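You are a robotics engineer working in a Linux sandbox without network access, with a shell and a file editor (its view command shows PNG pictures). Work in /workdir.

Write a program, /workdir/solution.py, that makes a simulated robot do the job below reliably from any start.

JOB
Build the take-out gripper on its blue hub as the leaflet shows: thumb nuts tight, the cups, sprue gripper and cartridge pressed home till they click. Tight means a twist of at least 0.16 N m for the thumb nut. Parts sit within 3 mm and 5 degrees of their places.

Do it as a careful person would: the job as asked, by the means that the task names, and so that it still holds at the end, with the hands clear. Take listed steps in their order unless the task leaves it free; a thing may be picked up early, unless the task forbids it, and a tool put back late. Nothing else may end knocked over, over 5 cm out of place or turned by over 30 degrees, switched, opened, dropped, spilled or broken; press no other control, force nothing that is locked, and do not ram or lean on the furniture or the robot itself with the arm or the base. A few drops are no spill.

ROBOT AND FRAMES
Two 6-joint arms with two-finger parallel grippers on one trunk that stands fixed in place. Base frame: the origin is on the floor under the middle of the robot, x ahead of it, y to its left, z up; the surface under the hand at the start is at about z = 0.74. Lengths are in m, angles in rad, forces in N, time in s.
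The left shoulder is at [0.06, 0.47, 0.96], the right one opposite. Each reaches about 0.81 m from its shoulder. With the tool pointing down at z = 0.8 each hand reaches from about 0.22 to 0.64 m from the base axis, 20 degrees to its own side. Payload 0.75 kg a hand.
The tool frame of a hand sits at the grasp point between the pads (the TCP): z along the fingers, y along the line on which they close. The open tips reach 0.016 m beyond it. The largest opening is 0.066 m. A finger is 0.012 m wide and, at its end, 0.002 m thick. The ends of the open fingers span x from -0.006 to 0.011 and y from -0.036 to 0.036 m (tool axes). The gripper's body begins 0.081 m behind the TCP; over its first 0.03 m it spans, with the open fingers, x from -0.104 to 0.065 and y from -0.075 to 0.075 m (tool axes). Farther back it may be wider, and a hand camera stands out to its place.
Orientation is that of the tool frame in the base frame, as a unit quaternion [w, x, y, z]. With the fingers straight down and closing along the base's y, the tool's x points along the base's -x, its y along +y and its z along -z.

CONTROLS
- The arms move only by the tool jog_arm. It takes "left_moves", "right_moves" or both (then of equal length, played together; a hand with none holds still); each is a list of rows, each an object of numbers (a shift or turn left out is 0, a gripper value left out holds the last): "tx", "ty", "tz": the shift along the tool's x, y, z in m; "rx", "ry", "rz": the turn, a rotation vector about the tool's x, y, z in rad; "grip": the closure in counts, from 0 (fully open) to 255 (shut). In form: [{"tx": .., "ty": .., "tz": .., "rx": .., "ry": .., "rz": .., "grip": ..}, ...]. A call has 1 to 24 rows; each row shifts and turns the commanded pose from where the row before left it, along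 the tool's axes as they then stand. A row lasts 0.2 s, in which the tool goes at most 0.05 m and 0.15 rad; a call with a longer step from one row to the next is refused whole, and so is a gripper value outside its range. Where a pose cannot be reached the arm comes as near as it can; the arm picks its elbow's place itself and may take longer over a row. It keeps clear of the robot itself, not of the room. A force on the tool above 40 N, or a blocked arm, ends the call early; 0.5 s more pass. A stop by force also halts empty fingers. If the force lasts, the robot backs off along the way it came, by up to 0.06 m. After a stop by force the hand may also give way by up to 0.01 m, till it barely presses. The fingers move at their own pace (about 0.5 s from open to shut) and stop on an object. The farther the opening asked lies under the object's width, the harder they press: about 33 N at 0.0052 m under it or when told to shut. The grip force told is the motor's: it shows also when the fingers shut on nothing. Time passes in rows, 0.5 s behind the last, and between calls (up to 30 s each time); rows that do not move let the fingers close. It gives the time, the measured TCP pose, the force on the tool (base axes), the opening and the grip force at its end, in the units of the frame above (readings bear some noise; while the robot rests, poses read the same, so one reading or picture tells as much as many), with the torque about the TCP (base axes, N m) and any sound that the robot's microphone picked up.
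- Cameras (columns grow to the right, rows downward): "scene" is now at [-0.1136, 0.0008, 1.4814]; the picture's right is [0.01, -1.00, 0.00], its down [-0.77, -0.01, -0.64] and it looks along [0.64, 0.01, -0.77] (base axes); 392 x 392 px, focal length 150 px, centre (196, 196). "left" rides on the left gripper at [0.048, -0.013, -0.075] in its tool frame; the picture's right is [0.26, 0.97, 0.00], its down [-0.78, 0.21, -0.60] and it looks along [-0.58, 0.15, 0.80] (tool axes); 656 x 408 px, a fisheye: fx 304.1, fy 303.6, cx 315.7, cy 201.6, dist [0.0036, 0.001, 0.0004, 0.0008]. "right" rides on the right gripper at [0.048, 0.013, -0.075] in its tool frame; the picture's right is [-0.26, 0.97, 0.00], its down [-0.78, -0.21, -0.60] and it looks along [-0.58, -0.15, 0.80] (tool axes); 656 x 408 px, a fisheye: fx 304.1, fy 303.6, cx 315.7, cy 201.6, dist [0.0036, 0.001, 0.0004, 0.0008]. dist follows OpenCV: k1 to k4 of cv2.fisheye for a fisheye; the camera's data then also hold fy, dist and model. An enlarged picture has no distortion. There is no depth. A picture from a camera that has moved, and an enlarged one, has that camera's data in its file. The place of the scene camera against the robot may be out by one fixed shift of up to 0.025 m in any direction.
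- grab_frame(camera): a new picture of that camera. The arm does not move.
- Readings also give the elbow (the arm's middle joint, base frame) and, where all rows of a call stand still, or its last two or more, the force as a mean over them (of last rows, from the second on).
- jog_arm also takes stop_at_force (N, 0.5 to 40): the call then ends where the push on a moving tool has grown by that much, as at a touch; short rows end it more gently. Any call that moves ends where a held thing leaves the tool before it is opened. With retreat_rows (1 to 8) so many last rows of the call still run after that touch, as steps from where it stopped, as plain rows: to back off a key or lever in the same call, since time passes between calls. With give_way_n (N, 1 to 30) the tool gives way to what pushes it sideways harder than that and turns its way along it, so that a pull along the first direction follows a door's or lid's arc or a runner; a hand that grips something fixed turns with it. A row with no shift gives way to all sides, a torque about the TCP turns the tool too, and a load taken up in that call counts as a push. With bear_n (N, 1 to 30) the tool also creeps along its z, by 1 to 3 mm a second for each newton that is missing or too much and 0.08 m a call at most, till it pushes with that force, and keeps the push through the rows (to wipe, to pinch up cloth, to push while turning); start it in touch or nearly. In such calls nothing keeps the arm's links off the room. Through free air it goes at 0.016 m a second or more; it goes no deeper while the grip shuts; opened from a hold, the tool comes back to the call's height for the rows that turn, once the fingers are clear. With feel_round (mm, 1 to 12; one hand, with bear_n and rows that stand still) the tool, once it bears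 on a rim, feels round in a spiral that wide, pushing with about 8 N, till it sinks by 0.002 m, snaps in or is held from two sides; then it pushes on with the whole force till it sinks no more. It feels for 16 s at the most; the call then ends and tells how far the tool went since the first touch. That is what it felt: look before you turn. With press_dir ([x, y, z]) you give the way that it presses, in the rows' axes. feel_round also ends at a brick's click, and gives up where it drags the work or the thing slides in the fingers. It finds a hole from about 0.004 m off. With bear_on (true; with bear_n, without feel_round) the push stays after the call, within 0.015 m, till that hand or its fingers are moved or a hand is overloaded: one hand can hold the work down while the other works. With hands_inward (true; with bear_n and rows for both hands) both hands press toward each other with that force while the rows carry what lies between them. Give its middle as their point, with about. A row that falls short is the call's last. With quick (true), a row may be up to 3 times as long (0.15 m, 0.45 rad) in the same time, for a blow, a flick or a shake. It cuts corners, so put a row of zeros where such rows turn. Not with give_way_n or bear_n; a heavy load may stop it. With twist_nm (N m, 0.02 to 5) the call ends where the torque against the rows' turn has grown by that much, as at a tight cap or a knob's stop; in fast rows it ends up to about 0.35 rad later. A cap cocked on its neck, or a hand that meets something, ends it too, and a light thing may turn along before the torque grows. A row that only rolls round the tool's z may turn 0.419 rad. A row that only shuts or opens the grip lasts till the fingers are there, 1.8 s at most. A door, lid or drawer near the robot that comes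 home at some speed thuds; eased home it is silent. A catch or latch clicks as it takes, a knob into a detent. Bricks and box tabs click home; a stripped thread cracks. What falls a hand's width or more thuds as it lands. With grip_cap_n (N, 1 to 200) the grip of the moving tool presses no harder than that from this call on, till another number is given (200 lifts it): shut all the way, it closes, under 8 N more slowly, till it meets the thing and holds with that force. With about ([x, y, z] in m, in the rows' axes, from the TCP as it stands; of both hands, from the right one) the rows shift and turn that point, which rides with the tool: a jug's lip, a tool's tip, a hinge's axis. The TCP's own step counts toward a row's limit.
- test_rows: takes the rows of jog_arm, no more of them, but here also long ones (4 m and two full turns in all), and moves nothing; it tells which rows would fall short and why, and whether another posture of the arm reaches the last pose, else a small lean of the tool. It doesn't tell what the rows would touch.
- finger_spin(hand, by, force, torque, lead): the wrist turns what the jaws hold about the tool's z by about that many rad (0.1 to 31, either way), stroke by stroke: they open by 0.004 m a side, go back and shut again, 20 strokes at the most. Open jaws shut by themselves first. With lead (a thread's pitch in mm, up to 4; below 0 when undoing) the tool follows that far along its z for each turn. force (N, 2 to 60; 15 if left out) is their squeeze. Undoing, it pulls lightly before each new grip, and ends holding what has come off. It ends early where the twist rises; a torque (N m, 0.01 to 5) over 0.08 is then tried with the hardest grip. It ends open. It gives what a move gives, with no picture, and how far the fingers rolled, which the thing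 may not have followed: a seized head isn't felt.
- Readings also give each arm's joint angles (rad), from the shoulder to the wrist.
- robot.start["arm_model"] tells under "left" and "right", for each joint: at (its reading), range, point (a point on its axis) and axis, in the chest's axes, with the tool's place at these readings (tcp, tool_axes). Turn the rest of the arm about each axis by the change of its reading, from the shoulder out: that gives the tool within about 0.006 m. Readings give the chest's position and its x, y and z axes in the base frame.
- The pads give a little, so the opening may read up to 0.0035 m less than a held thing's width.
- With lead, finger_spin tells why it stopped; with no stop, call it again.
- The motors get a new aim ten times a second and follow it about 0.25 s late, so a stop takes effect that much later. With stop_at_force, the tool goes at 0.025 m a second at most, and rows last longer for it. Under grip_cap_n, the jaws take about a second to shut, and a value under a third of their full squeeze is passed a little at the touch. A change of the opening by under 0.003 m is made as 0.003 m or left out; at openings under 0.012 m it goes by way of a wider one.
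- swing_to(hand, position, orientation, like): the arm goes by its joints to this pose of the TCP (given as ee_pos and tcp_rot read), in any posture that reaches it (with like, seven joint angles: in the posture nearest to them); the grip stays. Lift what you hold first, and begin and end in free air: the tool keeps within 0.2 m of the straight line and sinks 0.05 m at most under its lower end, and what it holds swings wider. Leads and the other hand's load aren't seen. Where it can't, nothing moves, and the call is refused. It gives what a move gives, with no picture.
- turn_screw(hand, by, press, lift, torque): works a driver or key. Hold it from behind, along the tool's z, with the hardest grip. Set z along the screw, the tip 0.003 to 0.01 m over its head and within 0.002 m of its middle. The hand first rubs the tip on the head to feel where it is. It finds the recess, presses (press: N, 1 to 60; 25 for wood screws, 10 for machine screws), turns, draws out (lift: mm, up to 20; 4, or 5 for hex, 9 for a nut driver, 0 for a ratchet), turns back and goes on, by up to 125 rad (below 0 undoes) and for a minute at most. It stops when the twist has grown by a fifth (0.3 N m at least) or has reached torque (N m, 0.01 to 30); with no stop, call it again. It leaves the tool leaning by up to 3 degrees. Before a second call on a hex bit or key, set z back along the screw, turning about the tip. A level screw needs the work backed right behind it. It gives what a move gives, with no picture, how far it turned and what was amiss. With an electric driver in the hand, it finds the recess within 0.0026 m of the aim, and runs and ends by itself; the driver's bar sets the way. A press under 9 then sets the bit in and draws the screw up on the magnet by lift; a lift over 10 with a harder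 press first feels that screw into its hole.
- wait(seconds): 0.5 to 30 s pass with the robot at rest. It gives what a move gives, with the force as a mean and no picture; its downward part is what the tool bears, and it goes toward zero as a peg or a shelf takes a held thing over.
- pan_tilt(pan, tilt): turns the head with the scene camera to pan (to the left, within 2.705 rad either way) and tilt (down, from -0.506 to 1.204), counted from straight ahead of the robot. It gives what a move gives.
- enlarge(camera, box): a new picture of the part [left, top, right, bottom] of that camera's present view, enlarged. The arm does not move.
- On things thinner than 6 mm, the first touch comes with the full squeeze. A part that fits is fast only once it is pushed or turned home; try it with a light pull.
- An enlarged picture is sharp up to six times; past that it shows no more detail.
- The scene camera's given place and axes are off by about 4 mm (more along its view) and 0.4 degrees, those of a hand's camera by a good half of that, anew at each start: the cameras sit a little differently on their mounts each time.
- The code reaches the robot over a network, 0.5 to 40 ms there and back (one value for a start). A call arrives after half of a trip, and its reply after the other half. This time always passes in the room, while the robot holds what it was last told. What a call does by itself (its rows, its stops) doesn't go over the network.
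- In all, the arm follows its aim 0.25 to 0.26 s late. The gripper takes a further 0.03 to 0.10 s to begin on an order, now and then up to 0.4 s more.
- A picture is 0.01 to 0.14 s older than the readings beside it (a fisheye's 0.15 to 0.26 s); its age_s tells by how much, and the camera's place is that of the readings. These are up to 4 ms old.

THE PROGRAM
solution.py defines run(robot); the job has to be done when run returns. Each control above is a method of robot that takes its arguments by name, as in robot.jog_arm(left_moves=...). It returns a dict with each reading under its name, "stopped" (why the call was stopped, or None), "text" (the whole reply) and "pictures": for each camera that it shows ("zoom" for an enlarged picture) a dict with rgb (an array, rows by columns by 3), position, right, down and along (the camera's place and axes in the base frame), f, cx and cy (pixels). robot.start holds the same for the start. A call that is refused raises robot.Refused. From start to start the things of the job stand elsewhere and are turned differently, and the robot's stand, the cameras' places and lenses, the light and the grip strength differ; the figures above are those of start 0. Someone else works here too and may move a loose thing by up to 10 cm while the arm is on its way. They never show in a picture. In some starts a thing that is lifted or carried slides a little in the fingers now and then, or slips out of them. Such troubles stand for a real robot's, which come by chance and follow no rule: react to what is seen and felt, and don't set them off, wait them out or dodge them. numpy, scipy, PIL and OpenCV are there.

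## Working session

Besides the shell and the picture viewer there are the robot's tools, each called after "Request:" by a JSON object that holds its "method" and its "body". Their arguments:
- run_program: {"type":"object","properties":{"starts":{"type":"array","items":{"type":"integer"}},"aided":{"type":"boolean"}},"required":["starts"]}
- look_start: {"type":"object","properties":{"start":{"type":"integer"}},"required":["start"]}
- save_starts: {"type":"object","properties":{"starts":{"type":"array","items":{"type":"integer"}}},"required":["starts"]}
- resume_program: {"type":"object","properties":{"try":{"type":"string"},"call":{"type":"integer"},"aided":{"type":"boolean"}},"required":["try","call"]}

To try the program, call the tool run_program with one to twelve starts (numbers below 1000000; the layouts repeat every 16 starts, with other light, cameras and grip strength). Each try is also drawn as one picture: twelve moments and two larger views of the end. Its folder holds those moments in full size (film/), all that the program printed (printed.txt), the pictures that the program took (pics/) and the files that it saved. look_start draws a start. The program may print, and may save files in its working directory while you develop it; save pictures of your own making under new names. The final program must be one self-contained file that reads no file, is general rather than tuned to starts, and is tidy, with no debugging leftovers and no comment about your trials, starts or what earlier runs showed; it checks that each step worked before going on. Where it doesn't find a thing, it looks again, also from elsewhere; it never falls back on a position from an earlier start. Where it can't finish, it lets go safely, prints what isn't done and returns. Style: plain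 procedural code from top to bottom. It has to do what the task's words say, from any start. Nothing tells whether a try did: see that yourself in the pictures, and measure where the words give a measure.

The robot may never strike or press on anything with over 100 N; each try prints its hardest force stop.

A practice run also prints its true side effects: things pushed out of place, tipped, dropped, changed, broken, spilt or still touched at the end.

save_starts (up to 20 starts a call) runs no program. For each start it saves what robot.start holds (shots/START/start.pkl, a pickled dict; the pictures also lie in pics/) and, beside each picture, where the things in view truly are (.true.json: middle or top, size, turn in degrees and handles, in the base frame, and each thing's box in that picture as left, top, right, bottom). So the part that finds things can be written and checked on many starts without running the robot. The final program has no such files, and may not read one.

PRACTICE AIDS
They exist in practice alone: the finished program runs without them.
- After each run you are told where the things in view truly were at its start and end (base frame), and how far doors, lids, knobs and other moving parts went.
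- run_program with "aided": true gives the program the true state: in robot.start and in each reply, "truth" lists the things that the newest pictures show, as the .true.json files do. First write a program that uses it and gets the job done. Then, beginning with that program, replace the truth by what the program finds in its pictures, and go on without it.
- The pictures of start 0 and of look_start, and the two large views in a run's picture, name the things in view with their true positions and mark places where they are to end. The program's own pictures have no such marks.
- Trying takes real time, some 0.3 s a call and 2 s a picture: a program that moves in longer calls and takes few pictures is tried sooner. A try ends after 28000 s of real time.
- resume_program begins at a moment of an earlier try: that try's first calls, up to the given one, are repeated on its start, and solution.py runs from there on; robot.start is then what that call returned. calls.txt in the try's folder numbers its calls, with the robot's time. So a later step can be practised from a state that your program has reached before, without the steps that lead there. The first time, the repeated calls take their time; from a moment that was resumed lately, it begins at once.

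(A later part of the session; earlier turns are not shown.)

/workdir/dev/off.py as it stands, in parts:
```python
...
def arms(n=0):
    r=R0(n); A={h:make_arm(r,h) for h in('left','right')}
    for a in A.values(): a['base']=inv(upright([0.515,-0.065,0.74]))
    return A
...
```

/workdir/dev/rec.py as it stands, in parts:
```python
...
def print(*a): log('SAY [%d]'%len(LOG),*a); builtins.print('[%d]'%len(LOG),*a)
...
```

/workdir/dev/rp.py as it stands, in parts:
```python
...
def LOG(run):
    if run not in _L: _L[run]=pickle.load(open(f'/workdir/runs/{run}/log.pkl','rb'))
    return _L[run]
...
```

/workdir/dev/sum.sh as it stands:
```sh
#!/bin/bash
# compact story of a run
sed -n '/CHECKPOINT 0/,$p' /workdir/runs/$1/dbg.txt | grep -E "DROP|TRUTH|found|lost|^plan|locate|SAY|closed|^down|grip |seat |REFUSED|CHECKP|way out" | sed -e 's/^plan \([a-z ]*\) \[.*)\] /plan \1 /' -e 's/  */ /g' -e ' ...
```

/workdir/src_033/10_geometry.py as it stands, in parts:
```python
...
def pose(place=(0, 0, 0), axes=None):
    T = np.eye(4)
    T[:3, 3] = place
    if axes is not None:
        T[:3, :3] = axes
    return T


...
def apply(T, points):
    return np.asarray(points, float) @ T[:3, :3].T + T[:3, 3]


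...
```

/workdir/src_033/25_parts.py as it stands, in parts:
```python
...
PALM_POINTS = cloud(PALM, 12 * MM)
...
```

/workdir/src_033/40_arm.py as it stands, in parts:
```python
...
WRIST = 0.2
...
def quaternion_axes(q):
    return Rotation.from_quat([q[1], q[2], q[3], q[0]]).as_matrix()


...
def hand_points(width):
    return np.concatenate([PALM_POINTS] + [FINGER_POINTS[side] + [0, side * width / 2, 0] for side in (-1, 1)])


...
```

```bash
cd /workdir && for s in 67 70 71; do echo "=== $s"; dev/sum.sh 033_start$s | grep -vE "grip |closed" | head -90; done
```

```text
=== 67
CHECKPOINT 0 85 119.5 real 247 cpu 49
 TRUTH [([23.0, 213.0, 31.0], -100.0, 0), ([76.0, 201.0, 31.0], -96.0, 0)]
plan cup rail left m7.9 y44 t0>0 h-21>-70 start [0.0 0.2] goal [-0.2 0.1 0. ]
 [98] locate cup rail 0.9 [ 0.2 0.7 -0.9 0. 0. 0.3]
 [102] locate cup rail 0.9 [0.1 0.1 0.1 0. 0. 0.0]
down [ 0.5 -0.2 -0.9 -0.0 -0.2 0. ] [-0.2 -0.6 5.9]
 TRUTH [([-233.0, 155.0, 31.0], -150.0, 0), ([76.0, 201.0, 31.0], -96.0, 0)]
plan cup rail right m2.0 y0 t30>30 h30>90 start [-0.2 0.1] goal [0.0 0. 0.0]
 [138] locate cup rail 0.8 [-0.6 1.2 -1.4 0. 0. 0.1]
 [142] locate cup rail 0.8 [ 0.1 -0.7 0.3 0. 0. -0.0]
 [174] seat cup rail 0.9 [ 0.9 0.4 -1.7 0. 0. 0.0]
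CHECKPOINT 1 174 None real 387 cpu 69
 TRUTH [([73.0, -209.0, 23.0], -66.0, 0), ([99.0, -267.0, 23.0], -66.0, 0), ([131.0, -183.0, 23.0], -66.0, 0), ([157.0, -241.0, 23.0], -66.0, 0)]
plan suction cup right m6.1 y0 t27>27 h20>40 start [ 0.1 -0.1] goal [0.0 0.0 0.1]
 [191] locate suction cup 0.9 [ 0.6 -0.8 0.1 0. 0. -0. ]
 [195] locate suction cup 0.9 [-0.1 -0.1 -0.1 0. 0. -0. ]
DROP 204 suction cup right [ 95.2 -94.9 80.2 0.0 -0.0 27.8 ]
SAY [208] the right hand was stopped: the held thing left the tool.
 lost suction cup 0.0 [ 50.0 44.2 122.5 0. 0. 40. ]
 found suction cup 0.9 [ 85.3 -93.6 10. 0. 0. -0. ]
 TRUTH [([73.0, -209.0, 23.0], -66.0, 0), ([99.0, -267.0, 23.0], -66.0, 0), ([96.0, -96.0, 13.0], -59.0, 0), ([157.0, -242.0, 23.0], -66.0, 0)]
plan suction cup right m6.0 y0 t27>27 h10>40 start [ 0.1 -0.2] goal [0.0 0.0 0.1]
 [231] locate suction cup 0.9 [ 0.8 -1.2 0.0 0. 0. -0. ]
 [235] locate suction cup 0.9 [-0.1 -0.1 -0.2 0. 0. -0. ]
 [273] seat suction cup 0.9 [-0.7 -0.0 -0.3 0. 0. 0. ]
CHECKPOINT 2 273 None real 494 cpu 80
 TRUTH [([-91.0, -80.0, 40.0], -74.0, 0)]
plan sprue gripper right m6.7 y0 t12>12 h16>-0 start [-0.0 -0.0] goal [0. 0. 0.0]
 [290] locate sprue gripper 0.9 [ 0.4 0.0 -0.5 0. 0. 0.4]
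 [294] locate sprue gripper 0.8 [ 0.0 -0.0 0.0 0. 0. -0.0]
DROP 303 sprue gripper right [-91.8 -80.4 40.5 -0.1 -0.2 16.5 ]
SAY [307] the right hand was stopped: the held thing left the tool.
 lost sprue gripper 0.0 [ 3.9 -1.0 66. 0. 0. -0.7]
 found sprue gripper 0.9 [-90.3 -81.0 18. 0. 0. 22.0]
 TRUTH [([-90.0, -81.0, 40.0], -68.0, 0)]
plan sprue gripper right m6.7 y0 t12>12 h22>-0 start [-0.0 -0.0] goal [0. 0. 0.0]
 [330] locate sprue gripper 0.9 [ 0.3 0.2 -0.3 0. 0. 0.0]
 [334] locate sprue gripper 0.9 [ 0. 0.1 -0.0 0. 0. -0.0]
DROP 344 sprue gripper right wild [-22.9 -42.6 113.7 -4.6 -24.2 8.6]
SAY [348] the right hand was stopped: the held thing left the tool.
 TRUTH [([-29.0, -89.0, 10.0], 74.0, 90)]
 [369] seat sprue gripper 0.0 [-4.0 -0.1 11.1 0. 0. 0.3]
 [373] seat sprue gripper 0.0 [0.4 0.5 4.8 0. 0. 0.0]
 [377] seat sprue gripper 0.0 [-0.1 -0.4 17.3 0. 0. 0.0]
SAY [377] the sprue gripper does not show in its seat.
 found sprue gripper 0.9 [-50.9 -82.9 11.8 16.9 90.2 -8.0]
 TRUTH [([-29.0, -89.0, 10.0], 74.0, 90)]
plan sprue gripper right m5.4 y0 t-6>0 h-16>140 start [-0.0 -0.0] goal [-0.2 0.0 0.0]
 [395] locate sprue gripper 0.9 [ 0.8 -0.0 0.6 0.3 -1.0 -5.4]
 [399] locate sprue gripper 0.8 [ 1.0 0.1 0.1 0.1 -0.5 -0.6]
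down [-0.1 0.5 -0.4 0.1 -0.1 0.2] [-2.5 -5.6 5.2]
 lost parts block 0.0 [ -82.0 -116.7 0. 0. 0. 17.5 ]
 lost vacuum cartridge 0.0 [ -71.9 -145.3 18. 0. 0. -0.0]
 found parts block 0.9 [-107.9 -131.9 0. 0. 0. -0.2]
 found vacuum cartridge 0.9 [-108.5 -166.2 18. 0. 0. -0. ]
 TRUTH [([-221.0, 29.0, 10.0], -130.0, 90)]
plan sprue gripper right m3.4 y0 t-39>48 h141>-0 start [-0.2 0.0] goal [-0.1 0.1 0.0]
 [436] locate sprue gripper 0.6 [ 0.0 0.2 0.4 0.6 2.8 -1.5]
 REFUSED swing_to it found no way there; nothing moved
SAY [437] it found no way there; nothing moved.
 TRUTH [([-221.0, 29.0, 10.0], -130.0, 90)]
plan sprue gripper right m3.3 y0 t-39>48 h141>-0 start [-0.2 0.0] goal [-0.1 0.1 0.0]
 [454] locate sprue gripper 0.6 [-0.1 0.7 0.5 0.5 2.6 -1.2]
SAY [457] the right hand was stopped: stopped (right hand): the arm was blocked (hand on the robot's body); the commanded pose is now the measured one
 TRUTH [([-221.0, 29.0, 10.0], -130.0, 90)]
plan sprue gripper right m2.9 y0 t-42>48 h140>-0 start [-0.2 0.0] goal [-0.1 0.1 0.0]
 [477] locate sprue gripper 0.6 [ 0.1 -0.3 -0.0 -0.0 0.1 -0.4]
SAY [480] the right hand was stopped: stopped (right hand): the arm was blocked (hand on the robot's body); the commanded pose is now the measured one
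 TRUTH [([-221.0, 29.0, 10.0], -130.0, 90)]
plan sprue gripper right m2.6 y0 t-36>54 h140>-0 start [-0.2 0.0] goal [-0.1 0.1 0.0]
 [495] locate sprue gripper 0.6 [-0.0 -0.0 0.1 -0.0 -0.1 -0.5]
 REFUSED swing_to it found no way there; nothing moved
SAY [496] it found no way there; nothing moved.
 TRUTH [([-221.0, 29.0, 10.0], -130.0, 90)]
plan sprue gripper right m2.6 y0 t-36>54 h140>-0 start [-0.2 0.0] goal [-0.1 0.1 0.0]
 [514] locate sprue gripper 0.6 [-0.0 0.1 -0.0 0.0 0.0 0.1]
SAY [517] the right hand was stopped: stopped (right hand): the arm was blocked (hand on the robot's body); the commanded pose is now the measured one
 TRUTH [([-221.0, 29.0, 10.0], -130.0, 90)]
plan sprue gripper right m2.6 y0 t-36>54 h140>-0 start [-0.2 0.0] goal [-0.1 0.1 0.0]
 [532] locate sprue gripper 0.5 [-0.0 -0.2 0.7 -0.0 0.6 -0.3]
 REFUSED swing_to it found no way there; nothing moved
SAY [533] it found no way there; nothing moved.
 TRUTH [([-221.0, 29.0, 10.0], -130.0, 90)]
plan sprue gripper right m3.2 y0 t-39>48 h141>-0 start [-0.2 0.0] goal [-0.1 0.1 0.0]
 [550] locate sprue gripper 0.6 [-0.5 0.6 1.1 0.4 2.6 -1.2]
 REFUSED swing_to it found no way there; nothing moved
SAY [551] it found no way there; nothing moved.
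SAY [555] GAVE UP sprue gripper
CHECKPOINT 3 555 857.6 real 986 cpu 176
 TRUTH [([-108.0, -166.0, 31.0], -92.0, 0)]
=== 70
CHECKPOINT 0 89 106.5 real 165 cpu 24
 TRUTH [([-12.0, 195.0, 31.0], -92.0, 0), ([153.0, 146.0, 31.0], -118.0, 0)]
plan cup rail left m7.8 y44 t0>0 h-23>-80 start [-0.0 0.1] goal [-0.2 0.1 0. ]
 [104] locate cup rail 0.9 [-1.0 -0.4 -0.6 0. 0. 0.3]
 [108] locate cup rail 0.9 [ 0.0 -0.2 -0.1 0. 0. 0.0]
DROP 117 cup rail left [-13.9 195.9 17.3 0.7 -0.1 177.4]
SAY [121] the left hand was stopped: the held thing left the tool.
 TRUTH [([-14.0, 196.0, 31.0], -95.0, 0), ([153.0, 146.0, 31.0], -118.0, 0)]
plan cup rail left m7.8 y44 t0>0 h-25>-80 start [-0.0 0.2 ] goal [-0.2 0.1 0. ]
 [146] locate cup rail 0.9 [-0.0 -0.1 -0.0 0. 0. 0.1]
 [150] locate cup rail 0.9 [-0.0 -0.1 0.1 0. 0. 0.0]
down [-1.2 0.1 -1.2 -0.1 0.2 -0.0] [ 0. -0.5 6.8]
 TRUTH [([-205.0, 103.0, 31.0], -150.0, 0), ([153.0, 146.0, 31.0], -118.0, 0)]
plan cup rail right m2.4 y0 t27>27 h30>90 start [-0.2 0.1 ] goal [0.0 0. 0.0]
 [188] locate cup rail 0.8 [-0.7 1.2 0.0 0. 0. 0.2]
 [192] locate cup rail 0.8 [ 0.1 -0.5 0.3 0. 0. -0.0]
DROP 201 cup rail right wild [-173.1 85.6 27.0 -4.8 -1.7 -56. ]
SAY [205] the right hand was stopped: the held thing left the tool.
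 lost cup rail 0.0 [37.2 -1.6 66. 0. 0. 0.2]
 found cup rail 0.9 [-173.6 86.7 0. 0. 0. -58.8]
 TRUTH [([-173.0, 87.0, 31.0], -149.0, 0), ([153.0, 146.0, 31.0], -118.0, 0)]
plan cup rail right m2.3 y0 t27>27 h31>90 start [-0.1 0.0] goal [0.0 0. 0.0]
 [230] locate cup rail 0.8 [-0.8 1.4 -0.0 0. 0. 0.1]
 [234] locate cup rail 0.8 [-0.1 -0.5 0.2 0. 0. 0.0]
DROP 243 cup rail right [-164.7 78.8 13.2 -2.2 -0.6 -57.5]
SAY [247] the right hand was stopped: the held thing left the tool.
 TRUTH [([-165.0, 79.0, 31.0], -150.0, 0), ([153.0, 146.0, 31.0], -118.0, 0)]
 [268] seat cup rail 0.1 [-2.4 -0. -1.1 0. 0. -0.0]
 [272] seat cup rail 0.0 [-2.4 -0. -0.1 0. 0. -0.9 ]
 [276] seat cup rail 0.1 [-3.7 0. 5.5 0. 0. -0.0]
SAY [276] the cup rail does not show in its seat.
 found cup rail 0.9 [-164.1 78.6 0. 0. 0. -59.4]
 TRUTH [([-165.0, 79.0, 31.0], -150.0, 0), ([153.0, 146.0, 31.0], -118.0, 0)]
plan cup rail right m2.3 y0 t27>27 h31>90 start [-0.1 0.0] goal [0.0 0. 0.0]
 [294] locate cup rail 0.8 [-1.0 0.2 -0.3 0. 0. -0.0]
 [298] locate cup rail 0.8 [-0.3 -0.4 0.4 0. 0. 0.0]
 [330] seat cup rail 0.9 [ 0.9 -0.0 -1.1 0. 0. -0.0]
CHECKPOINT 1 330 None real 554 cpu 86
 TRUTH [([-171.0, 197.0, 7.0], -102.0, 0), ([-72.0, 153.0, 7.0], -80.0, 0)]
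plan thumb nut right m4.2 y0 t24>24 h70>70 start [-0.1 0.2 ] goal [0.0 0. 0.0]
 [349] locate thumb nut 0.8 [ 1.2 -0.0 0.7 0. 0. 0. ]
 [353] locate thumb nut 0.8 [-0.3 0.2 0.2 0. 0. -0. ]
SAY [387] The take-out gripper is built.
=== 71
CHECKPOINT 0 85 108.2 real 151 cpu 24
 TRUTH [([22.0, 194.0, 31.0], -105.0, 0), ([142.0, 181.0, 31.0], -101.0, 0)]
plan cup rail left m7.7 y44 t0>0 h-66>-30 start [0.0 0.1] goal [-0.1 0.1 0. ]
 [98] locate cup rail 0.8 [ 0.0 0.6 -2.3 0. 0. 0.2 ]
 [102] locate cup rail 0.9 [ 0.2 -0.5 0.1 0. 0. 0.0]
DROP 117 cup rail left [-143.8 114.4 14.5 0.3 0.1 15.3]
SAY [121] the left hand was stopped: the held thing left the tool.
 lost cup rail 0.0 [ 21.8 193.7 -2.1 0. 0. -15.4 ]
 found cup rail 1.0 [-143.8 114.5 0. 0. 0. 15.5]
 TRUTH [([-143.0, 115.0, 31.0], -75.0, 0), ([142.0, 181.0, 31.0], -101.0, 0)]
plan cup rail right m2.0 y0 t30>30 h106>90 start [-0.1 0.1] goal [0.0 0. 0.0]
 [144] locate cup rail 0.8 [ 0.2 -0.1 -1.2 0. 0. -0.3]
 [148] locate cup rail 0.8 [ 0.2 -0.3 0.3 0. 0. -0.1]
DROP 158 cup rail right wild [ -2.2 23.0 105.2 -0.1 -15.1 -6.1 ]
SAY [162] the right hand was stopped: the held thing left the tool.
 TRUTH [([-59.0, 104.0, 10.0], -156.0, 90), ([142.0, 181.0, 31.0], -101.0, 0)]
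 [183] seat cup rail 0.0 [-2.5 0. -0.7 0. 0. 0.1]
 [187] seat cup rail 0.0 [-2.2 0. -0.8 0. 0. 0.0]
 [191] seat cup rail 0.1 [-2.1 0.4 -0.1 0. 0. 0.0]
SAY [191] the cup rail does not show in its seat.
 TRUTH [([-59.0, 104.0, 10.0], -156.0, 90), ([142.0, 181.0, 31.0], -101.0, 0)]
plan cup rail left m5.2 y44 t27>27 h-30>-0 start [0.1 0.1] goal [-0.1 0.1 0. ]
 [213] locate cup rail 0.9 [ 0.6 0.5 -1.7 0. 0. -0.1]
 [217] locate cup rail 0.9 [-0.0 -0.2 -0.0 0. 0. 0.0]
down [-0.7 -1.1 0.1 -0.4 0.1 -0.0] [-1. 1.5 4.8]
 lost thumb nut 0.0 [ 31.7 100.0 0. 0. 0. -0. ]
 found cup rail 0.8 [-47.4 74.7 10.6 -85.7 56.2 87.5]
 found thumb nut 1.0 [ 46.7 117.3 0. 0. 0. -0. ]
 TRUTH [([-59.0, 104.0, 10.0], -156.0, 90), ([-167.0, 102.0, 31.0], -70.0, 0)]
plan cup rail left m3.8 y44 t29>-60 h-66>-40 start [-0.0 0.0] goal [-0.2 0.2 0. ]
 [254] locate cup rail 0.9 [-1.6 1.0 -1.6 0.1 -0.8 -0.6]
 [258] locate cup rail 0.9 [ 0.4 0.1 0.4 0.0 -0.0 -0.0]
down [-1.8 0.2 -0.7 -0.2 0.4 0.0] [-4.1 3.9 4.5]
 TRUTH [([-236.0, 275.0, 31.0], -130.0, 0), ([-167.0, 102.0, 31.0], -70.0, 0)]
plan cup rail right m2.0 y0 t30>30 h110>90 start [-0.1 0.1 ] goal [0.0 0. 0.0]
 [295] locate cup rail 0.9 [ 0.2 -0.1 -1.2 0. 0. -0.4]
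 [299] locate cup rail 0.8 [ 0.3 -0.4 0.3 0. 0. 0.0]
DROP 310 cup rail right [ 42.5 -1.8 113.5 -0.3 0.2 0.0]
SAY [314] the right hand was stopped: the held thing left the tool.
 lost cup rail 0.0 [37.7 -2.1 66. 0. 0. 1.6]
 found cup rail 0.9 [114.8 137.4 11.3 35.8 86.1 -33.7]
 TRUTH [([-236.0, 275.0, 31.0], -130.0, 0), ([139.0, 115.0, 10.0], 45.0, 90)]
plan cup rail left m7.7 y44 t0>0 h-90>-30 start [-0.2 0.2] goal [-0.1 0.1 0. ]
 [336] locate cup rail 0.8 [-0.0 0.2 -0.8 0. 0. 0.0]
 [340] locate cup rail 0.8 [ 0.1 -0.0 0.1 0. 0. 0.0]
down [-0.0 -1.5 -0.4 -0.4 -0.0 0.1] [-3. 3.6 5.8]
 TRUTH [([-166.0, 105.0, 31.0], -70.0, 0), ([139.0, 115.0, 10.0], 45.0, 90)]
plan cup rail right m2.0 y0 t30>30 h111>90 start [-0.1 0.1 ] goal [0.0 0. 0.0]
 [376] locate cup rail 0.9 [ 0.4 -0.1 -1.3 0. 0. -0.4]
 [380] locate cup rail 0.7 [-0.0 -0.3 0.2 0. 0. -0.1 ]
 [417] seat cup rail 0.9 [ 0.4 1.1 -1.2 0. 0. 0.0]
CHECKPOINT 1 417 None real 1061 cpu 229
 TRUTH [([-103.0, 162.0, 7.0], -62.0, 0), ([47.0, 118.0, 7.0], -112.0, 0)]
plan thumb nut right m3.7 y0 t27>27 h60>80 start [-0.1 0.1] goal [0.0 0. 0.0]
 [434] locate thumb nut 0.8 [-0.2 -0.2 0.3 0. 0. -0. ]
 [438] locate thumb nut 0.8 [ 0.3 -0.2 -0.9 0. 0. -0. ]
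SAY [469] The take-out gripper is built.
```

```bash
cd /workdir && for r in 025 026 027 029 031; do python3 dev/t48.py "runs/${r}_start*" 2>&1; done | cut -c1-170; ls runs | grep -E "^0(25|26|27|29|31)" | wc -l
```

```text
026_start4 right step 1 call 158 grab 157 w 28.6 -> 26.6 z 0.852 z0 0.828 dt 1.1 dist 0.025 stopped in row 3 (right hand): the held thing left None
026_start7 left step 0 call 78 grab 77 w 13.3 -> 0.0 z 0.826 z0 0.804 dt 1.8 dist 0.022 stopped in row 4 (left hand): the held thing left  None
027_start10 left step 3 call 473 grab 472 w 22.3 -> 0.0 z 0.787 z0 0.765 dt 1.2 dist 0.023 stopped in row 4 (left hand): the held thing left  None
027_start14 left step 0 call 84 grab 83 w 13.2 -> 6.5 z 0.821 z0 0.803 dt 1.3 dist 0.018 None None
027_start32 left step 1 call 173 grab 169 w 13.3 -> 0.0 z 0.838 z0 0.803 dt 5.1 dist 0.093 stopped in row 7 (left hand): the held thing left  None
027_start33 right step 2 call 431 grab 430 w 22.2 -> 0.0 z 0.860 z0 0.858 dt 1.6 dist 0.002 stopped in row 3 (right hand): the held thing left None
027_start33 right step 8 call 960 grab 938 w 18.9 -> 0.0 z 0.901 z0 0.818 dt 30.0 dist 0.222 stopped in row 5 (right hand): the held thing left None
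027_start6 right step 0 call 114 grab 110 w 19.5 -> 0.0 z 0.808 z0 0.766 dt 4.9 dist 0.075 stopped in row 6 (right hand): the held thing left None
027_start7 right step 3 call 724 grab 722 w 22.7 -> 0.0 z 0.854 z0 0.852 dt 10.7 dist 0.021 stopped in row 6 (right hand): the held thing left None
027_start9 left step 1 call 157 grab 156 w 13.3 -> 0.0 z 0.824 z0 0.804 dt 1.5 dist 0.019 stopped in row 4 (left hand): the held thing left  None
029_start11 left step 1 call 205 grab 194 w 13.3 -> 0.0 z 0.798 z0 0.806 dt 14.1 dist 0.008 stopped in row 6 (left hand): the held thing left  None
029_start12 right step 3 call 807 grab 805 w 22.7 -> 0.0 z 0.855 z0 0.857 dt 8.4 dist 0.014 stopped in row 5 (right hand): the force on the to None
031_start48 left step 2 call 314 grab 309 w 22.9 -> 0.0 z 0.782 z0 0.765 dt 5.6 dist 0.065 stopped in row 7 (left hand): the held thing left  None
031_start54 left step 0 call 119 grab 114 w 13.4 -> 0.0 z 0.835 z0 0.805 dt 5.6 dist 0.064 stopped in row 6 (left hand): the held thing left  None
031_start55 right step 0 call 161 grab 156 w 19.5 -> 0.0 z 0.836 z0 0.759 dt 5.7 dist 0.107 stopped in row 9 (right hand): the held thing left None
52
```

```bash
cd /workdir && ls runs/033_start66 | head -80; ls runs/033_start66/film; sed -n '/DROP 323/,/DROP 363/p' runs/033_start66/dbg.txt | cut -c1-200 | head -40
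```

```text
calls.txt
ck_0.pkl
ck_1.pkl
d0012_find.jpg
d0019_survey.jpg
d0024_fingers.jpg
d0028_hub.jpg
d0032_hub.jpg
d0036_hub.jpg
d0040_hub.jpg
d0049_fingers.jpg
d0053_hub.jpg
d0057_hub.jpg
d0061_hub.jpg
d0065_hub.jpg
d0069_hub.jpg
d0073_hub.jpg
d0077_hub.jpg
d0081_hub.jpg
d0092_survey.jpg
d0098_locate.jpg
d0102_locate.jpg
d0110_grip.jpg
d0132_survey.jpg
d0138_locate.jpg
d0142_locate.jpg
d0150_grip.jpg
d0171_survey.jpg
d0177_locate.jpg
d0181_locate.jpg
d0189_grip.jpg
d0194_grip.jpg
d0212_survey.jpg
d0218_locate.jpg
d0222_locate.jpg
d0230_grip.jpg
d0252_survey.jpg
d0258_locate.jpg
d0262_locate.jpg
d0270_grip.jpg
d0274_grip.jpg
d0277_grip.jpg
d0293_seat.jpg
d0304_survey.jpg
d0310_locate.jpg
d0314_locate.jpg
d0322_grip.jpg
d0344_survey.jpg
d0350_locate.jpg
d0354_locate.jpg
d0362_grip.jpg
d0383_survey.jpg
d0389_locate.jpg
d0398_survey.jpg
d0407_locate.jpg
d0416_survey.jpg
d0421_locate.jpg
d0425_locate.jpg
d0433_grip.jpg
d0437_grip.jpg
d0455_survey.jpg
d0461_locate.jpg
d0465_locate.jpg
d0473_grip.jpg
d0495_survey.jpg
d0501_locate.jpg
d0506_locate.jpg
d0511_locate.jpg
d0539_grip.jpg
d0544_grip.jpg
d0562_survey.jpg
d0568_locate.jpg
d0573_locate.jpg
d0577_locate.jpg
d0587_grip.jpg
d0604_survey.jpg
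d0610_locate.jpg
d0615_locate.jpg
d0619_locate.jpg
d0643_grip.jpg
00_0s.png
01_49s.png
02_101s.png
03_157s.png
04_244s.png
05_360s.png
06_574s.png
07_743s.png
08_933s.png
09_1059s.png
10_1267s.png
11_1451s.png
DROP 323 thumb nut right  [-150.3    83.17   23.1    -0.28   -0.07   59.99]
SAY [327] Trying again: the right hand was stopped: the held thing left the tool.
       glide [-0.71  1.7  -2.47 -1.58  0.43  1.66] -> [-0.16 -0.2   1.21  3.42  0.57  2.33] bias [ 1.42  0.72 -2.59 -3.54  2.11  1.07]
       glide [-2.22 -0.61 -0.94 -1.91  2.93 -2.46] -> [-1.84 -3.23  0.6   2.07  0.41 -2.12] bias [ 1.38  1.48 -2.35 -2.85  2.22  1.49]
  lost thumb nut 0.08 [38.89 -3.91 86.    0.    0.   60.  ]
  found thumb nut 0.96 [ 27.03 275.25  22.07  -6.46  91.02   6.72]
  [344] survey 14
  TRUTH [([48.0, 281.0, 7.0], -123.0, 0), ([-150.0, 84.0, 31.0], -60.0, 1)]
plan thumb nut [(5.0, False), (2.6, False), (3.4, False), (3.4, False)] left m4.9 y0 t0>0 h10>-60 start [0.05 0.28] goal [-0.16  0.1   0.  ]
       glide [ -0.77   5.09 -13.22   0.68   8.5   -2.38] -> [ 0.59 -1.86  4.44  1.09 -3.96  0.07] bias [ 0.87  1.43 -2.35 -0.27  3.67 -2.96]
  [350] locate thumb nut 0.90 [ 0.17  1.44 -1.17  0.    0.    0.  ]
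       glide [-1.63  5.94 -8.33  0.84  5.88 -1.65] -> [ 0.56 -0.01  0.03  0.98 -0.12 -2.22] bias [ 0.99  1.05 -1.46 -0.05  2.88 -2.95]
  [354] locate thumb nut 0.85 [-0.56 -0.29  0.59  0.    0.    0.  ]
       glide [  0.36   8.64 -13.13  -1.73  10.43  -0.69] -> [ 0.02 -1.47  2.07 -0.62 -0.32  1.86] bias [-2.3   1.05 -1.45 -0.12  2.85 -3.39]
closed 0.0224 30.9 [-0.31 -0.17 -0.15] [-5.03  2.61  1.11]
       glide [ 0.37  0.51 -0.25 -2.13  6.47  0.57] -> [ 0.17  0.47 -0.09  0.14 -6.21  1.09] bias [-2.3   0.76 -1.04 -0.24  2.79  1.38]
lifted 0.0224 31.1 [ 1.89 -0.74  0.83]
     free 0.83 [-1.22  0.3   2.35 -2.04 -0.2   0.01]
  [362] grip thumb nut 0.77 [-1.89  0.55  3.29  0.   -0.   -0.  ]
DROP 363 thumb nut left  [-28.16 214.5   17.87  -0.11  -0.22 -15.77]
```

```bash
cd /workdir && cat dev/mont.py; python3 - <<'E'
import cv2,numpy as np
ims=[cv2.imread('runs/033_start66/d%04d_survey.jpg'%k) for k in (304,344,416,455)]
print([i.shape for i in ims])
ims=[cv2.resize(i,(800,int(800*i.shape[0]/i.shape[1]))) for i in ims]
h=min(i.shape[0] for i in ims)
ims=[i[:h] for i in ims]
cv2.imwrite('/tmp/a.jpg',np.vstack([np.hstack(ims[:2]),np.hstack(ims[2:])]))
E
```

```text
import sys
from PIL import Image, ImageDraw
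def mont(files,out='/workdir/pics/m.png',cols=3,w=520,rot=True):
    ims=[]
    for f in files:
        im=Image.open(f).convert('RGB') if isinstance(f,str) else Image.fromarray(f)
        im=im.resize((w,int(im.height*w/im.width)),Image.LANCZOS)
        if isinstance(f,str): ImageDraw.Draw(im).text((3,3),f.split('/')[-1],fill=(255,0,255))
        ims.append(im)
    rows=[ims[i:i+cols] for i in range(0,len(ims),cols)]
    H=sum(max(i.height for i in r) for r in rows)
    W=Image.new('RGB',(w*cols,H)); y=0
    for r in rows:
        for k,i in enumerate(r): W.paste(i,(k*w,y))
        y+=max(i.height for i in r)
    W.save(out)
if __name__=='__main__':
    mont(sys.argv[3:],cols=int(sys.argv[1]),w=int(sys.argv[2]))
[(458, 1013, 3), (458, 1013, 3), (656, 656, 3), (458, 1013, 3)]
```

View /tmp/a.jpg

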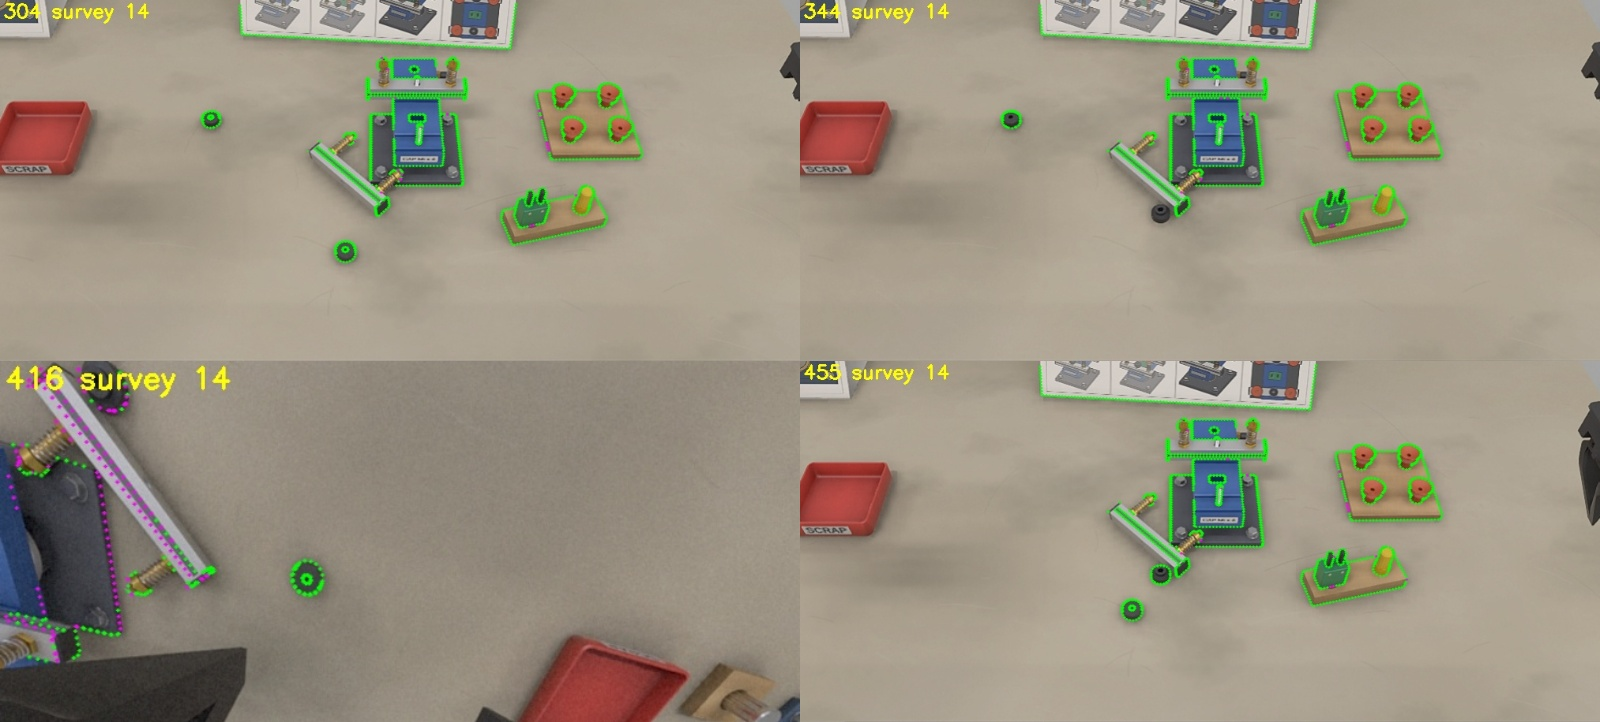

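```bash
cd /workdir && cat dev/rp.py dev/off.py; cat dev/t58.py; cat dev/t59.py
```

```text
# offline replay of a run's pictures
exec(open('/workdir/dev/off.py').read())
from PIL import Image
import re,os
def log(*a): pass
def mmdeg(T): return np.round(pose_step(T)*[1000,1000,1000,57.3,57.3,57.3],2)
_L={}
def LOG(run):
    if run not in _L: _L[run]=pickle.load(open(f'/workdir/runs/{run}/log.pkl','rb'))
    return _L[run]
_Z={}
def zfile(run,call):
    if run not in _Z:
        fs=sorted(glob.glob(f'/workdir/runs/{run}/pics/*_zoom.png'),key=lambda f:int(os.path.basename(f).split('_')[0]))
        _Z[run]=dict(zip([i+1 for i,e in enumerate(LOG(run)) if e[0]=='enlarge'],fs))
    return _Z[run].get(call)
def zoom(run,call):
    z=dict(LOG(run)[call-1][2]['pictures']['zoom']); z['rgb']=np.array(Image.open(zfile(run,call)).convert('RGB')); return z
def view_of(run,call):
    z=zoom(run,call); v=make_view(z,z['T'],z['cast']); v.update(tool=z['T']@inv(z['mount']),width=z['width'],held=z['held'],mount=z['mount']); return v
def ck(run,k):
    head,A,things=pickle.load(open(f'/workdir/runs/{run}/ck_{k}.pkl','rb'))
    for t in things: t['shape']=SHAPES[t['name']]
    return head,A,things
def has(run,call): return zfile(run,call) is not None
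def lines(run,pat,step=None):
    t=open(f'/workdir/runs/{run}/dbg.txt').read()
    if step is not None:
        if 'CHECKPOINT %d '%step not in t: return []
        t=t.split('CHECKPOINT %d '%step)[1].split('CHECKPOINT')[0]
    return [(int(m.group(1)),l) for l in t.split('\n') for m in [re.match(r'\s*\[(\d+)\] '+pat,l)] if m]
def draw(view,things,others=(),text=''):
    im=(255*(view['rgb']/255)**0.7).astype(np.uint8).copy()
    e=visible_edges(view,list(things),list(others),4)
    if len(e['pixels']):
        o,c=find_edges(view,e,3)
        for p,a,b in zip(e['pixels'],o,c):
            cv2.circle(im,tuple(int(v) for v in np.round(p*8)),8,(0,255,0) if abs(a)<1.5 and b>0.15 else (255,0,255),-1,cv2.LINE_AA,3)
    cv2.putText(im,text[:40],(4,22),0,0.7,(255,255,0),2)
    return im
from mont import mont
RUNS=[os.path.basename(d) for d in sorted(glob.glob('/workdir/runs/02[56]_start*'))]
import sys,glob,pickle,time; sys.path.insert(0,'/workdir/dev')
for f in sorted(glob.glob('/workdir/src/[1-5]*.py')): exec(compile(open(f).read(),f,'exec'))
np.set_printoptions(precision=2,suppress=True,linewidth=170)
class R0:
    def __init__(s,n=0): s.start=pickle.load(open(f'/workdir/shots/{n}/start.pkl','rb'))
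def arms(n=0):
    r=R0(n); A={h:make_arm(r,h) for h in('left','right')}
    for a in A.values(): a['base']=inv(upright([0.515,-0.065,0.74]))
    return A
def reach(a,T): return norm(T[:3,3]-WRIST*T[:3,2]-shoulder(a))
exec(open('/workdir/dev/rp.py').read())
def log(*a): print(*a)
exec(open('/workdir/dev/rec.py').read().split('def tilt_')[1].split('_run=run')[0].join(['def tilt_','']))
def sview(run,c):
    v=pickle.load(open(f'runs/{run}/v{c:04d}.pkl','rb')); p=dict(rgb=v['rgb'],f=v['f'],cx=v['centre'][0],cy=v['centre'][1]); return make_view(p,v['T'],colour_cast(p))
name='cup rail'
for run,k,c in (('031_start54',1,244),('031_start55',1,281),('029_start11',1,279)):
    head,A,things=ck(run,k); things=[dict(t,entered=t['fitted']) for t in things if t['fitted'] or t['name'] not in(name,'thumb nut')]
    t0=time.time(); spot(sview(run,c),bench_places(head),things,[],name); print('%.0f s'%(time.time()-t0))
    for k in range(5):
        t0=time.time()
        try: p=plan_part(A,things,loose(things,name),pose([-0.042,0,0.066]))
        except Trouble as e: print(e); break
        p['thing']['pose']=p['goal']; print('   lean %.0f  %.0f s'%(lean_of(p['goal'])/DEG,time.time()-t0))
        if p['to_seat']: break
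# kinematic mock: random fallen parts, run take/put_down till a plan goes to the seat
src=open('/workdir/dev/t26.py').read().split("if __name__")[0]; exec(src)
import os; V=len(sys.argv)>3
def log(*a):
    if V: print(*a)
def mmdeg(T): return np.round(pose_step(T)*[1000,1000,1000,57.3,57.3,57.3],2)
W={}
def watch(arm):
    r=room(arm,tool_pose(arm),[t for t in W['things'] if t is not W['part']],0.01)
    if arm['held'] is not None and corners([(arm['held']['shape'],held_pose(arm))])[:,2].min()<corners([(W['part']['shape'],W['part']['pose'])])[:,2].min()+0.011 or arm['held'] is not None and corners([(arm['held']['shape'],held_pose(arm))])[:,2].min()<0.006: return
    W['min']=min(W['min'],r)
def swing(arm,q,push=0.0): arm['q']=q; return None
def lag(arm,q,way,force=0): return 0*q
def send(arm,aims,rests=1,**o):
    for q in aims:
        W['jump']=max(W['jump'],np.abs(q-arm['q']).max()); W['q4']=min(W['q4'],q[4]); arm['q']=q; watch(arm)
def set_jaws(arm,w,**o): arm['width'],arm['squeeze']=(w,0) if w>0 else (W['w']-0.001,33)
def locate(*a): pass
def measure_grip(*a): pass
_pp=plan_part
def plan_part(*a):
    p=_pp(*a); W['w']=p['width']; return p
rng=np.random.default_rng(int(sys.argv[1]))
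for trial in range(int(sys.argv[2])):
    n=rng.integers(16); A=arms(n); things=true_things(pickle.load(open(glob.glob('/workdir/runs/02[34]_start%d/bench.pkl'%(16+n))[0],'rb'))[1])
    things[1]['pose'][0,3]=[130,165,221,130,190,200,231,190,192,161,218,171,222,184,149,191][n]*MM
    k=rng.choice([0,1,0,1,2,3,2,4,7,8,9]); 
    for name,seat in STEPS[:k]: t=loose(things,name)[0]; t.update(pose=pose(seat),fitted=True,entered=True)
    name,seat=STEPS[k]; part=loose(things,name)[rng.integers(len(loose(things,name)))]; home=part['pose'][:3,3]*[1,1,0]
    ri=rng.integers(1,len(RESTS[name]))
    while True:
        a,b=(home,np.array([-.18,.07,0])) if rng.random()<0.5 and k<4 else ((np.array([-.18,.07,0]) if k<4 else home),np.array(seat)*[1,1,0])
        T=shifted(upright((0,0,0),rng.uniform(0,6.28))@RESTS[name][ri],a+rng.random()*(b-a)+np.r_[rng.normal(size=2)*0.03,0])
        T=shifted(T,UP*top_under(T[:3,3]*[1,1,0],things[:1]))
        if clearance(apply(T,POINTS[name]),standing(things,part))>-0.0005: break
    part['pose']=T; W.update(things=things,part=part,min=1,jump=0,q4=9); out=[]; t0=time.time()
    if os.environ.get('ONLY') and str(trial) not in os.environ['ONLY'].split(','): continue
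    pickle.dump((n,things,things.index(part) if 0 else [t is part for t in things].index(True)),open('/tmp/case_%s_%d.pkl'%(sys.argv[1],trial),'wb'))
    for a in A.values(): a['q']=joints_for(a,beside(a,*PARKING),a['q'])
    try:
        for j in range(6):
            p=take(A,things,[part],pose(seat)); out.append('%s%.0f'%(p['arm']['hand'][0],p['merit']*1000))
            if p['to_seat']: break
            put_down(p['arm'],p['goal'],things)
            for a in A.values(): park(a,things)
        else: out.append('LOOP')
    except Trouble as e: out.append('TROUBLE '+str(e))
    print(trial,'L%d k%d %s r%d'%(n,k,name,ri),np.round(T[:3,3]*1000),' '.join(out),'| min %.1f jump %.2f q4 %.2f %.0fs'%(W['min']*1000,W['jump'],W['q4'],time.time()-t0),flush=True)
```

View /workdir/runs/033_start67/film/08_933s.png

```text
The path /workdir/runs/033_start67/film/08_933s.png does not exist. Please provide a valid path.
```

```bash
cd /workdir && ls runs/033_start67/film runs/033_start62/film; cat > dev/t62.py <<'E'
exec(open('/workdir/dev/rp.py').read())
A=arms(0)
def info(run,call,hand):
    r=LOG(run)[call-1][2]
    if hand+'_ee_pos' not in r: return
    T=pose(r[hand+'_ee_pos'],quaternion_axes(r[hand+'_tcp_rot']))
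    P=apply(T,hand_points(0.03)); i=np.argmin(P[:,0])
    print(run,call,LOG(run)[call-1][0],'tcp',T[:3,3]*1000,'z',T[:3,2],'x',T[:3,0],'wrist',(T[:3,3]-WRIST*T[:3,2])*1000,'minx',P[i]*1000,'local',hand_points(0.03)[i]*1000,'elbow',np.array(r[hand+'_elbow'])*1000,r['stopped'])
for c in (435,436,437,453,455,456,457,478,479,480,496,515,516,517): info('033_start67',c,'right')
for c in (474,476,477,478): info('033_start62',c,'left')
# nearest approach in all runs
best=[]
for d in sorted(glob.glob('/workdir/runs/03[13]_start*')):
    run=os.path.basename(d)
    for i,(n,k,r) in enumerate(LOG(run)):
        if n!='swing_to' or r['stopped']: continue
        hand=k['hand']; T=pose(r[hand+'_ee_pos'],quaternion_axes(r[hand+'_tcp_rot'])); P=apply(T,PALM_POINTS); P=P[np.abs(P[:,1])<0.2]
        if len(P): j=np.argmin(P[:,0]); best.append((P[j,0],run,i+1,hand,P[j]*1000,(T[:3,3]-WRIST*T[:3,2])*1000))
for b in sorted(best,key=lambda b:b[0])[:25]: print(b[1:])
E
python3 dev/t62.py
```

```text
runs/033_start62/film:
00_0s.png
01_35s.png
02_64s.png
03_103s.png
04_154s.png
05_209s.png
06_246s.png
07_334s.png
08_429s.png
09_533s.png
10_592s.png
11_672s.png

runs/033_start67/film:
00_0s.png
01_67s.png
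02_106s.png
03_172s.png
04_260s.png
05_366s.png
06_478s.png
07_659s.png
08_819s.png
09_906s.png
10_1062s.png
11_1148s.png
033_start67 435 wait tcp [237.6   7.  837.4] z [ 0.44 -0.43 -0.79] x [ 0.62 -0.49  0.61] wrist [149.12  92.93 994.84] minx [ 82.88 103.64 900.96] local [-104.   30. -160.] elbow [ 104.1 -190.9 1077.9] None
033_start67 437 jog_arm tcp [287.9 -34.8 827.6] z [ 0.48 -0.44 -0.76] x [ 0.57 -0.5   0.65] wrist [191.93  53.17 979.42] minx [130.9   53.9  979.94] local [ -35.   40. -230.] elbow [ 126.  -210.1 1106.9] None
033_start67 453 wait tcp [236.2   7.1 836.9] z [ 0.44 -0.43 -0.78] x [ 0.61 -0.49  0.62] wrist [147.44  93.74 993.79] minx [ 81.91 105.04 899.49] local [-104.   30. -160.] elbow [ 103.1 -191.1 1078.1] None
033_start67 455 jog_arm tcp [287.9 -36.1 828.2] z [ 0.48 -0.44 -0.76] x [ 0.57 -0.5   0.65] wrist [191.58  52.53 979.42] minx [130.56  53.41 979.71] local [ -35.   40. -230.] elbow [ 125.  -210.  1107.9] None
033_start67 456 swing_to tcp [287.9 -36.  828. ] z [ 0.48 -0.44 -0.76] x [ 0.57 -0.5   0.66] wrist [191.02  52.3  979.05] minx [129.99  53.03 979.21] local [ -35.   40. -230.] elbow [ 125.  -210.  1107.9] stopped (right hand): the arm was blocked (hand on the robot's body); the commanded pose is now the measured one
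033_start67 457 wait tcp [288.  -35.9 828. ] z [ 0.48 -0.44 -0.76] x [ 0.57 -0.5   0.66] wrist [191.12  52.4  979.05] minx [130.09  53.13 979.21] local [ -35.   40. -230.] elbow [ 125.  -210.  1107.9] None
033_start67 478 jog_arm tcp [288.9 -35.4 828.9] z [ 0.49 -0.44 -0.75] x [ 0.57 -0.5   0.66] wrist [190.69  52.14 979.54] minx [129.66  52.7  979.25] local [ -35.   40. -230.] elbow [ 125.  -210.9 1109. ] None
033_start67 479 swing_to tcp [288.9 -35.4 828.9] z [ 0.49 -0.44 -0.75] x [ 0.57 -0.5   0.66] wrist [190.69  52.14 979.54] minx [129.66  52.7  979.25] local [ -35.   40. -230.] elbow [ 125.  -210.9 1109. ] stopped (right hand): the arm was blocked (hand on the robot's body); the commanded pose is now the measured one
033_start67 480 wait tcp [288.9 -35.3 828.8] z [ 0.49 -0.44 -0.75] x [ 0.57 -0.5   0.66] wrist [190.69  52.24 979.44] minx [129.66  52.8  979.15] local [ -35.   40. -230.] elbow [ 125.  -210.9 1109. ] None
033_start67 496 jog_arm tcp [286.7 -36.3 814.3] z [ 0.43 -0.38 -0.82] x [ 0.61 -0.54  0.57] wrist [201.34  39.81 978.38] minx [134.67  58.81 886.12] local [-104.   30. -160.] elbow [ 130.1 -217.  1116.9] None
033_start67 515 jog_arm tcp [288.1 -36.1 814.3] z [ 0.43 -0.38 -0.82] x [ 0.61 -0.54  0.57] wrist [202.02  40.14 977.94] minx [135.63  58.81 885.43] local [-104.   30. -160.] elbow [ 130.8 -215.9 1116.1] None
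033_start67 516 swing_to tcp [288.1 -36.1 814.1] z [ 0.43 -0.38 -0.82] x [ 0.61 -0.54  0.57] wrist [202.02  40.14 977.74] minx [135.63  58.81 885.23] local [-104.   30. -160.] elbow [ 130.8 -215.9 1116.1] stopped (right hand): the arm was blocked (hand on the robot's body); the commanded pose is now the measured one
033_start67 517 wait tcp [288.1 -36.1 814.2] z [ 0.43 -0.38 -0.82] x [ 0.61 -0.54  0.57] wrist [202.02  40.14 977.84] minx [135.63  58.81 885.33] local [-104.   30. -160.] elbow [ 130.8 -215.9 1116.1] None
033_start62 474 wait tcp [324.2 -56.4 773.6] z [-0.38 -0.5  -0.78] x [ 0.46  0.63 -0.63] wrist [401.13  43.7  928.71] minx [282.48  11.46 853.65] local [-27. -75. -80.] elbow [ 236.9  248.1 1074.1] None
033_start62 476 jog_arm tcp [306.5  16.7 799.8] z [ 0.44  0.5  -0.75] x [0.59 0.47 0.66] wrist [218.84 -83.87 948.8 ] minx [154.75 -90.31 853.06] local [-104.  -30. -160.] elbow [ 140.9  187.9 1048. ] None
033_start62 477 jog_arm tcp [306.6  16.8 800.9] z [ 0.44  0.51 -0.74] x [0.59 0.46 0.67] wrist [218.19 -84.39 949.04] minx [154.6  -90.46 852.93] local [-104.  -30. -160.] elbow [ 140.   188.1 1046.9] None
033_start62 478 jog_arm tcp [306.   17.6 799.8] z [ 0.44  0.5  -0.74] x [0.59 0.46 0.66] wrist [217.95 -83.23 948.4 ] minx [153.88 -89.12 852.61] local [-104.  -30. -160.] elbow [ 140.1  188.9 1049.1] None
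('033_start67', 475, 'right', array([ 72.46, 100.31, 987.81]), array([133.49,  99.95, 987.18]))
('033_start67', 452, 'right', array([ 81.91, 104.94, 899.39]), array([147.44,  93.64, 993.69]))
('033_start67', 548, 'right', array([ 82.69, 104.84, 897.88]), array([148.  ,  93.93, 992.38]))
('033_start67', 434, 'right', array([ 82.78, 103.54, 900.66]), array([149.02,  92.83, 994.54]))
('033_start67', 512, 'right', array([ 86.07,  94.16, 906.95]), array([152.41,  75.91, 999.59]))
('033_start67', 530, 'right', array([ 86.54,  94.98, 908.07]), array([ 153.47,   77.7 , 1000.47]))
('033_start67', 493, 'right', array([ 87.54,  96.61, 908.96]), array([ 154.63,   79.21, 1001.22]))
('033_start69', 142, 'right', array([  94.33,   30.77, 1027.04]), array([ 152.79,   16.34, 1017.09]))
('033_start67', 136, 'right', array([ 103.34,   27.63, 1027.52]), array([ 162.01,   13.74, 1018.07]))
('033_start70', 186, 'right', array([ 131.45,  -12.2 , 1031.72]), array([ 190.3 ,  -24.99, 1021.8 ]))
('033_start69', 156, 'right', array([134.27,  53.95, 958.43]), array([192.74,  39.38, 948.75]))
('033_start69', 150, 'right', array([134.64,  54.27, 950.69]), array([193.11,  40.02, 940.51]))
('033_start69', 152, 'right', array([134.75,  54.51, 950.07]), array([193.13,  39.72, 940.14]))
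('033_start69', 146, 'right', array([134.91,  55.04, 975.69]), array([193.33,  40.38, 965.8 ]))
('033_start63', 145, 'right', array([ 135.31,   35.98, 1033.58]), array([ 194.59,   46.35, 1023.43]))
('033_start67', 140, 'right', array([142.6 ,  49.81, 971.98]), array([201.23,  36.02, 962.12]))
('033_start66', 542, 'right', array([142.63,  48.36, 884.34]), array([193.35,  16.21, 895.24]))
('033_start67', 144, 'right', array([142.81,  49.53, 948.24]), array([201.31,  35.17, 938.47]))
('033_start67', 148, 'right', array([143.07,  49.19, 957.73]), array([201.59,  34.92, 947.96]))
('033_start60', 148, 'right', array([ 145.88,   33.21, 1034.87]), array([ 204.62,   22.01, 1022.63]))
('033_start66', 504, 'right', array([146.65,  68.23, 891.27]), array([205.41,  79.83, 989.9 ]))
('033_start66', 546, 'right', array([147.9 ,  48.74, 867.25]), array([198.78,  16.75, 877.88]))
('033_start66', 550, 'right', array([148.12,  48.51, 889.71]), array([198.88,  16.29, 900.21]))
('031_start50', 137, 'right', array([ 154.04,  -43.79, 1022.59]), array([ 206.13,  -74.8 , 1015.57]))
('031_start53', 138, 'right', array([ 155.14,    6.88, 1025.06]), array([ 205.21,  -26.74, 1015.67]))
```

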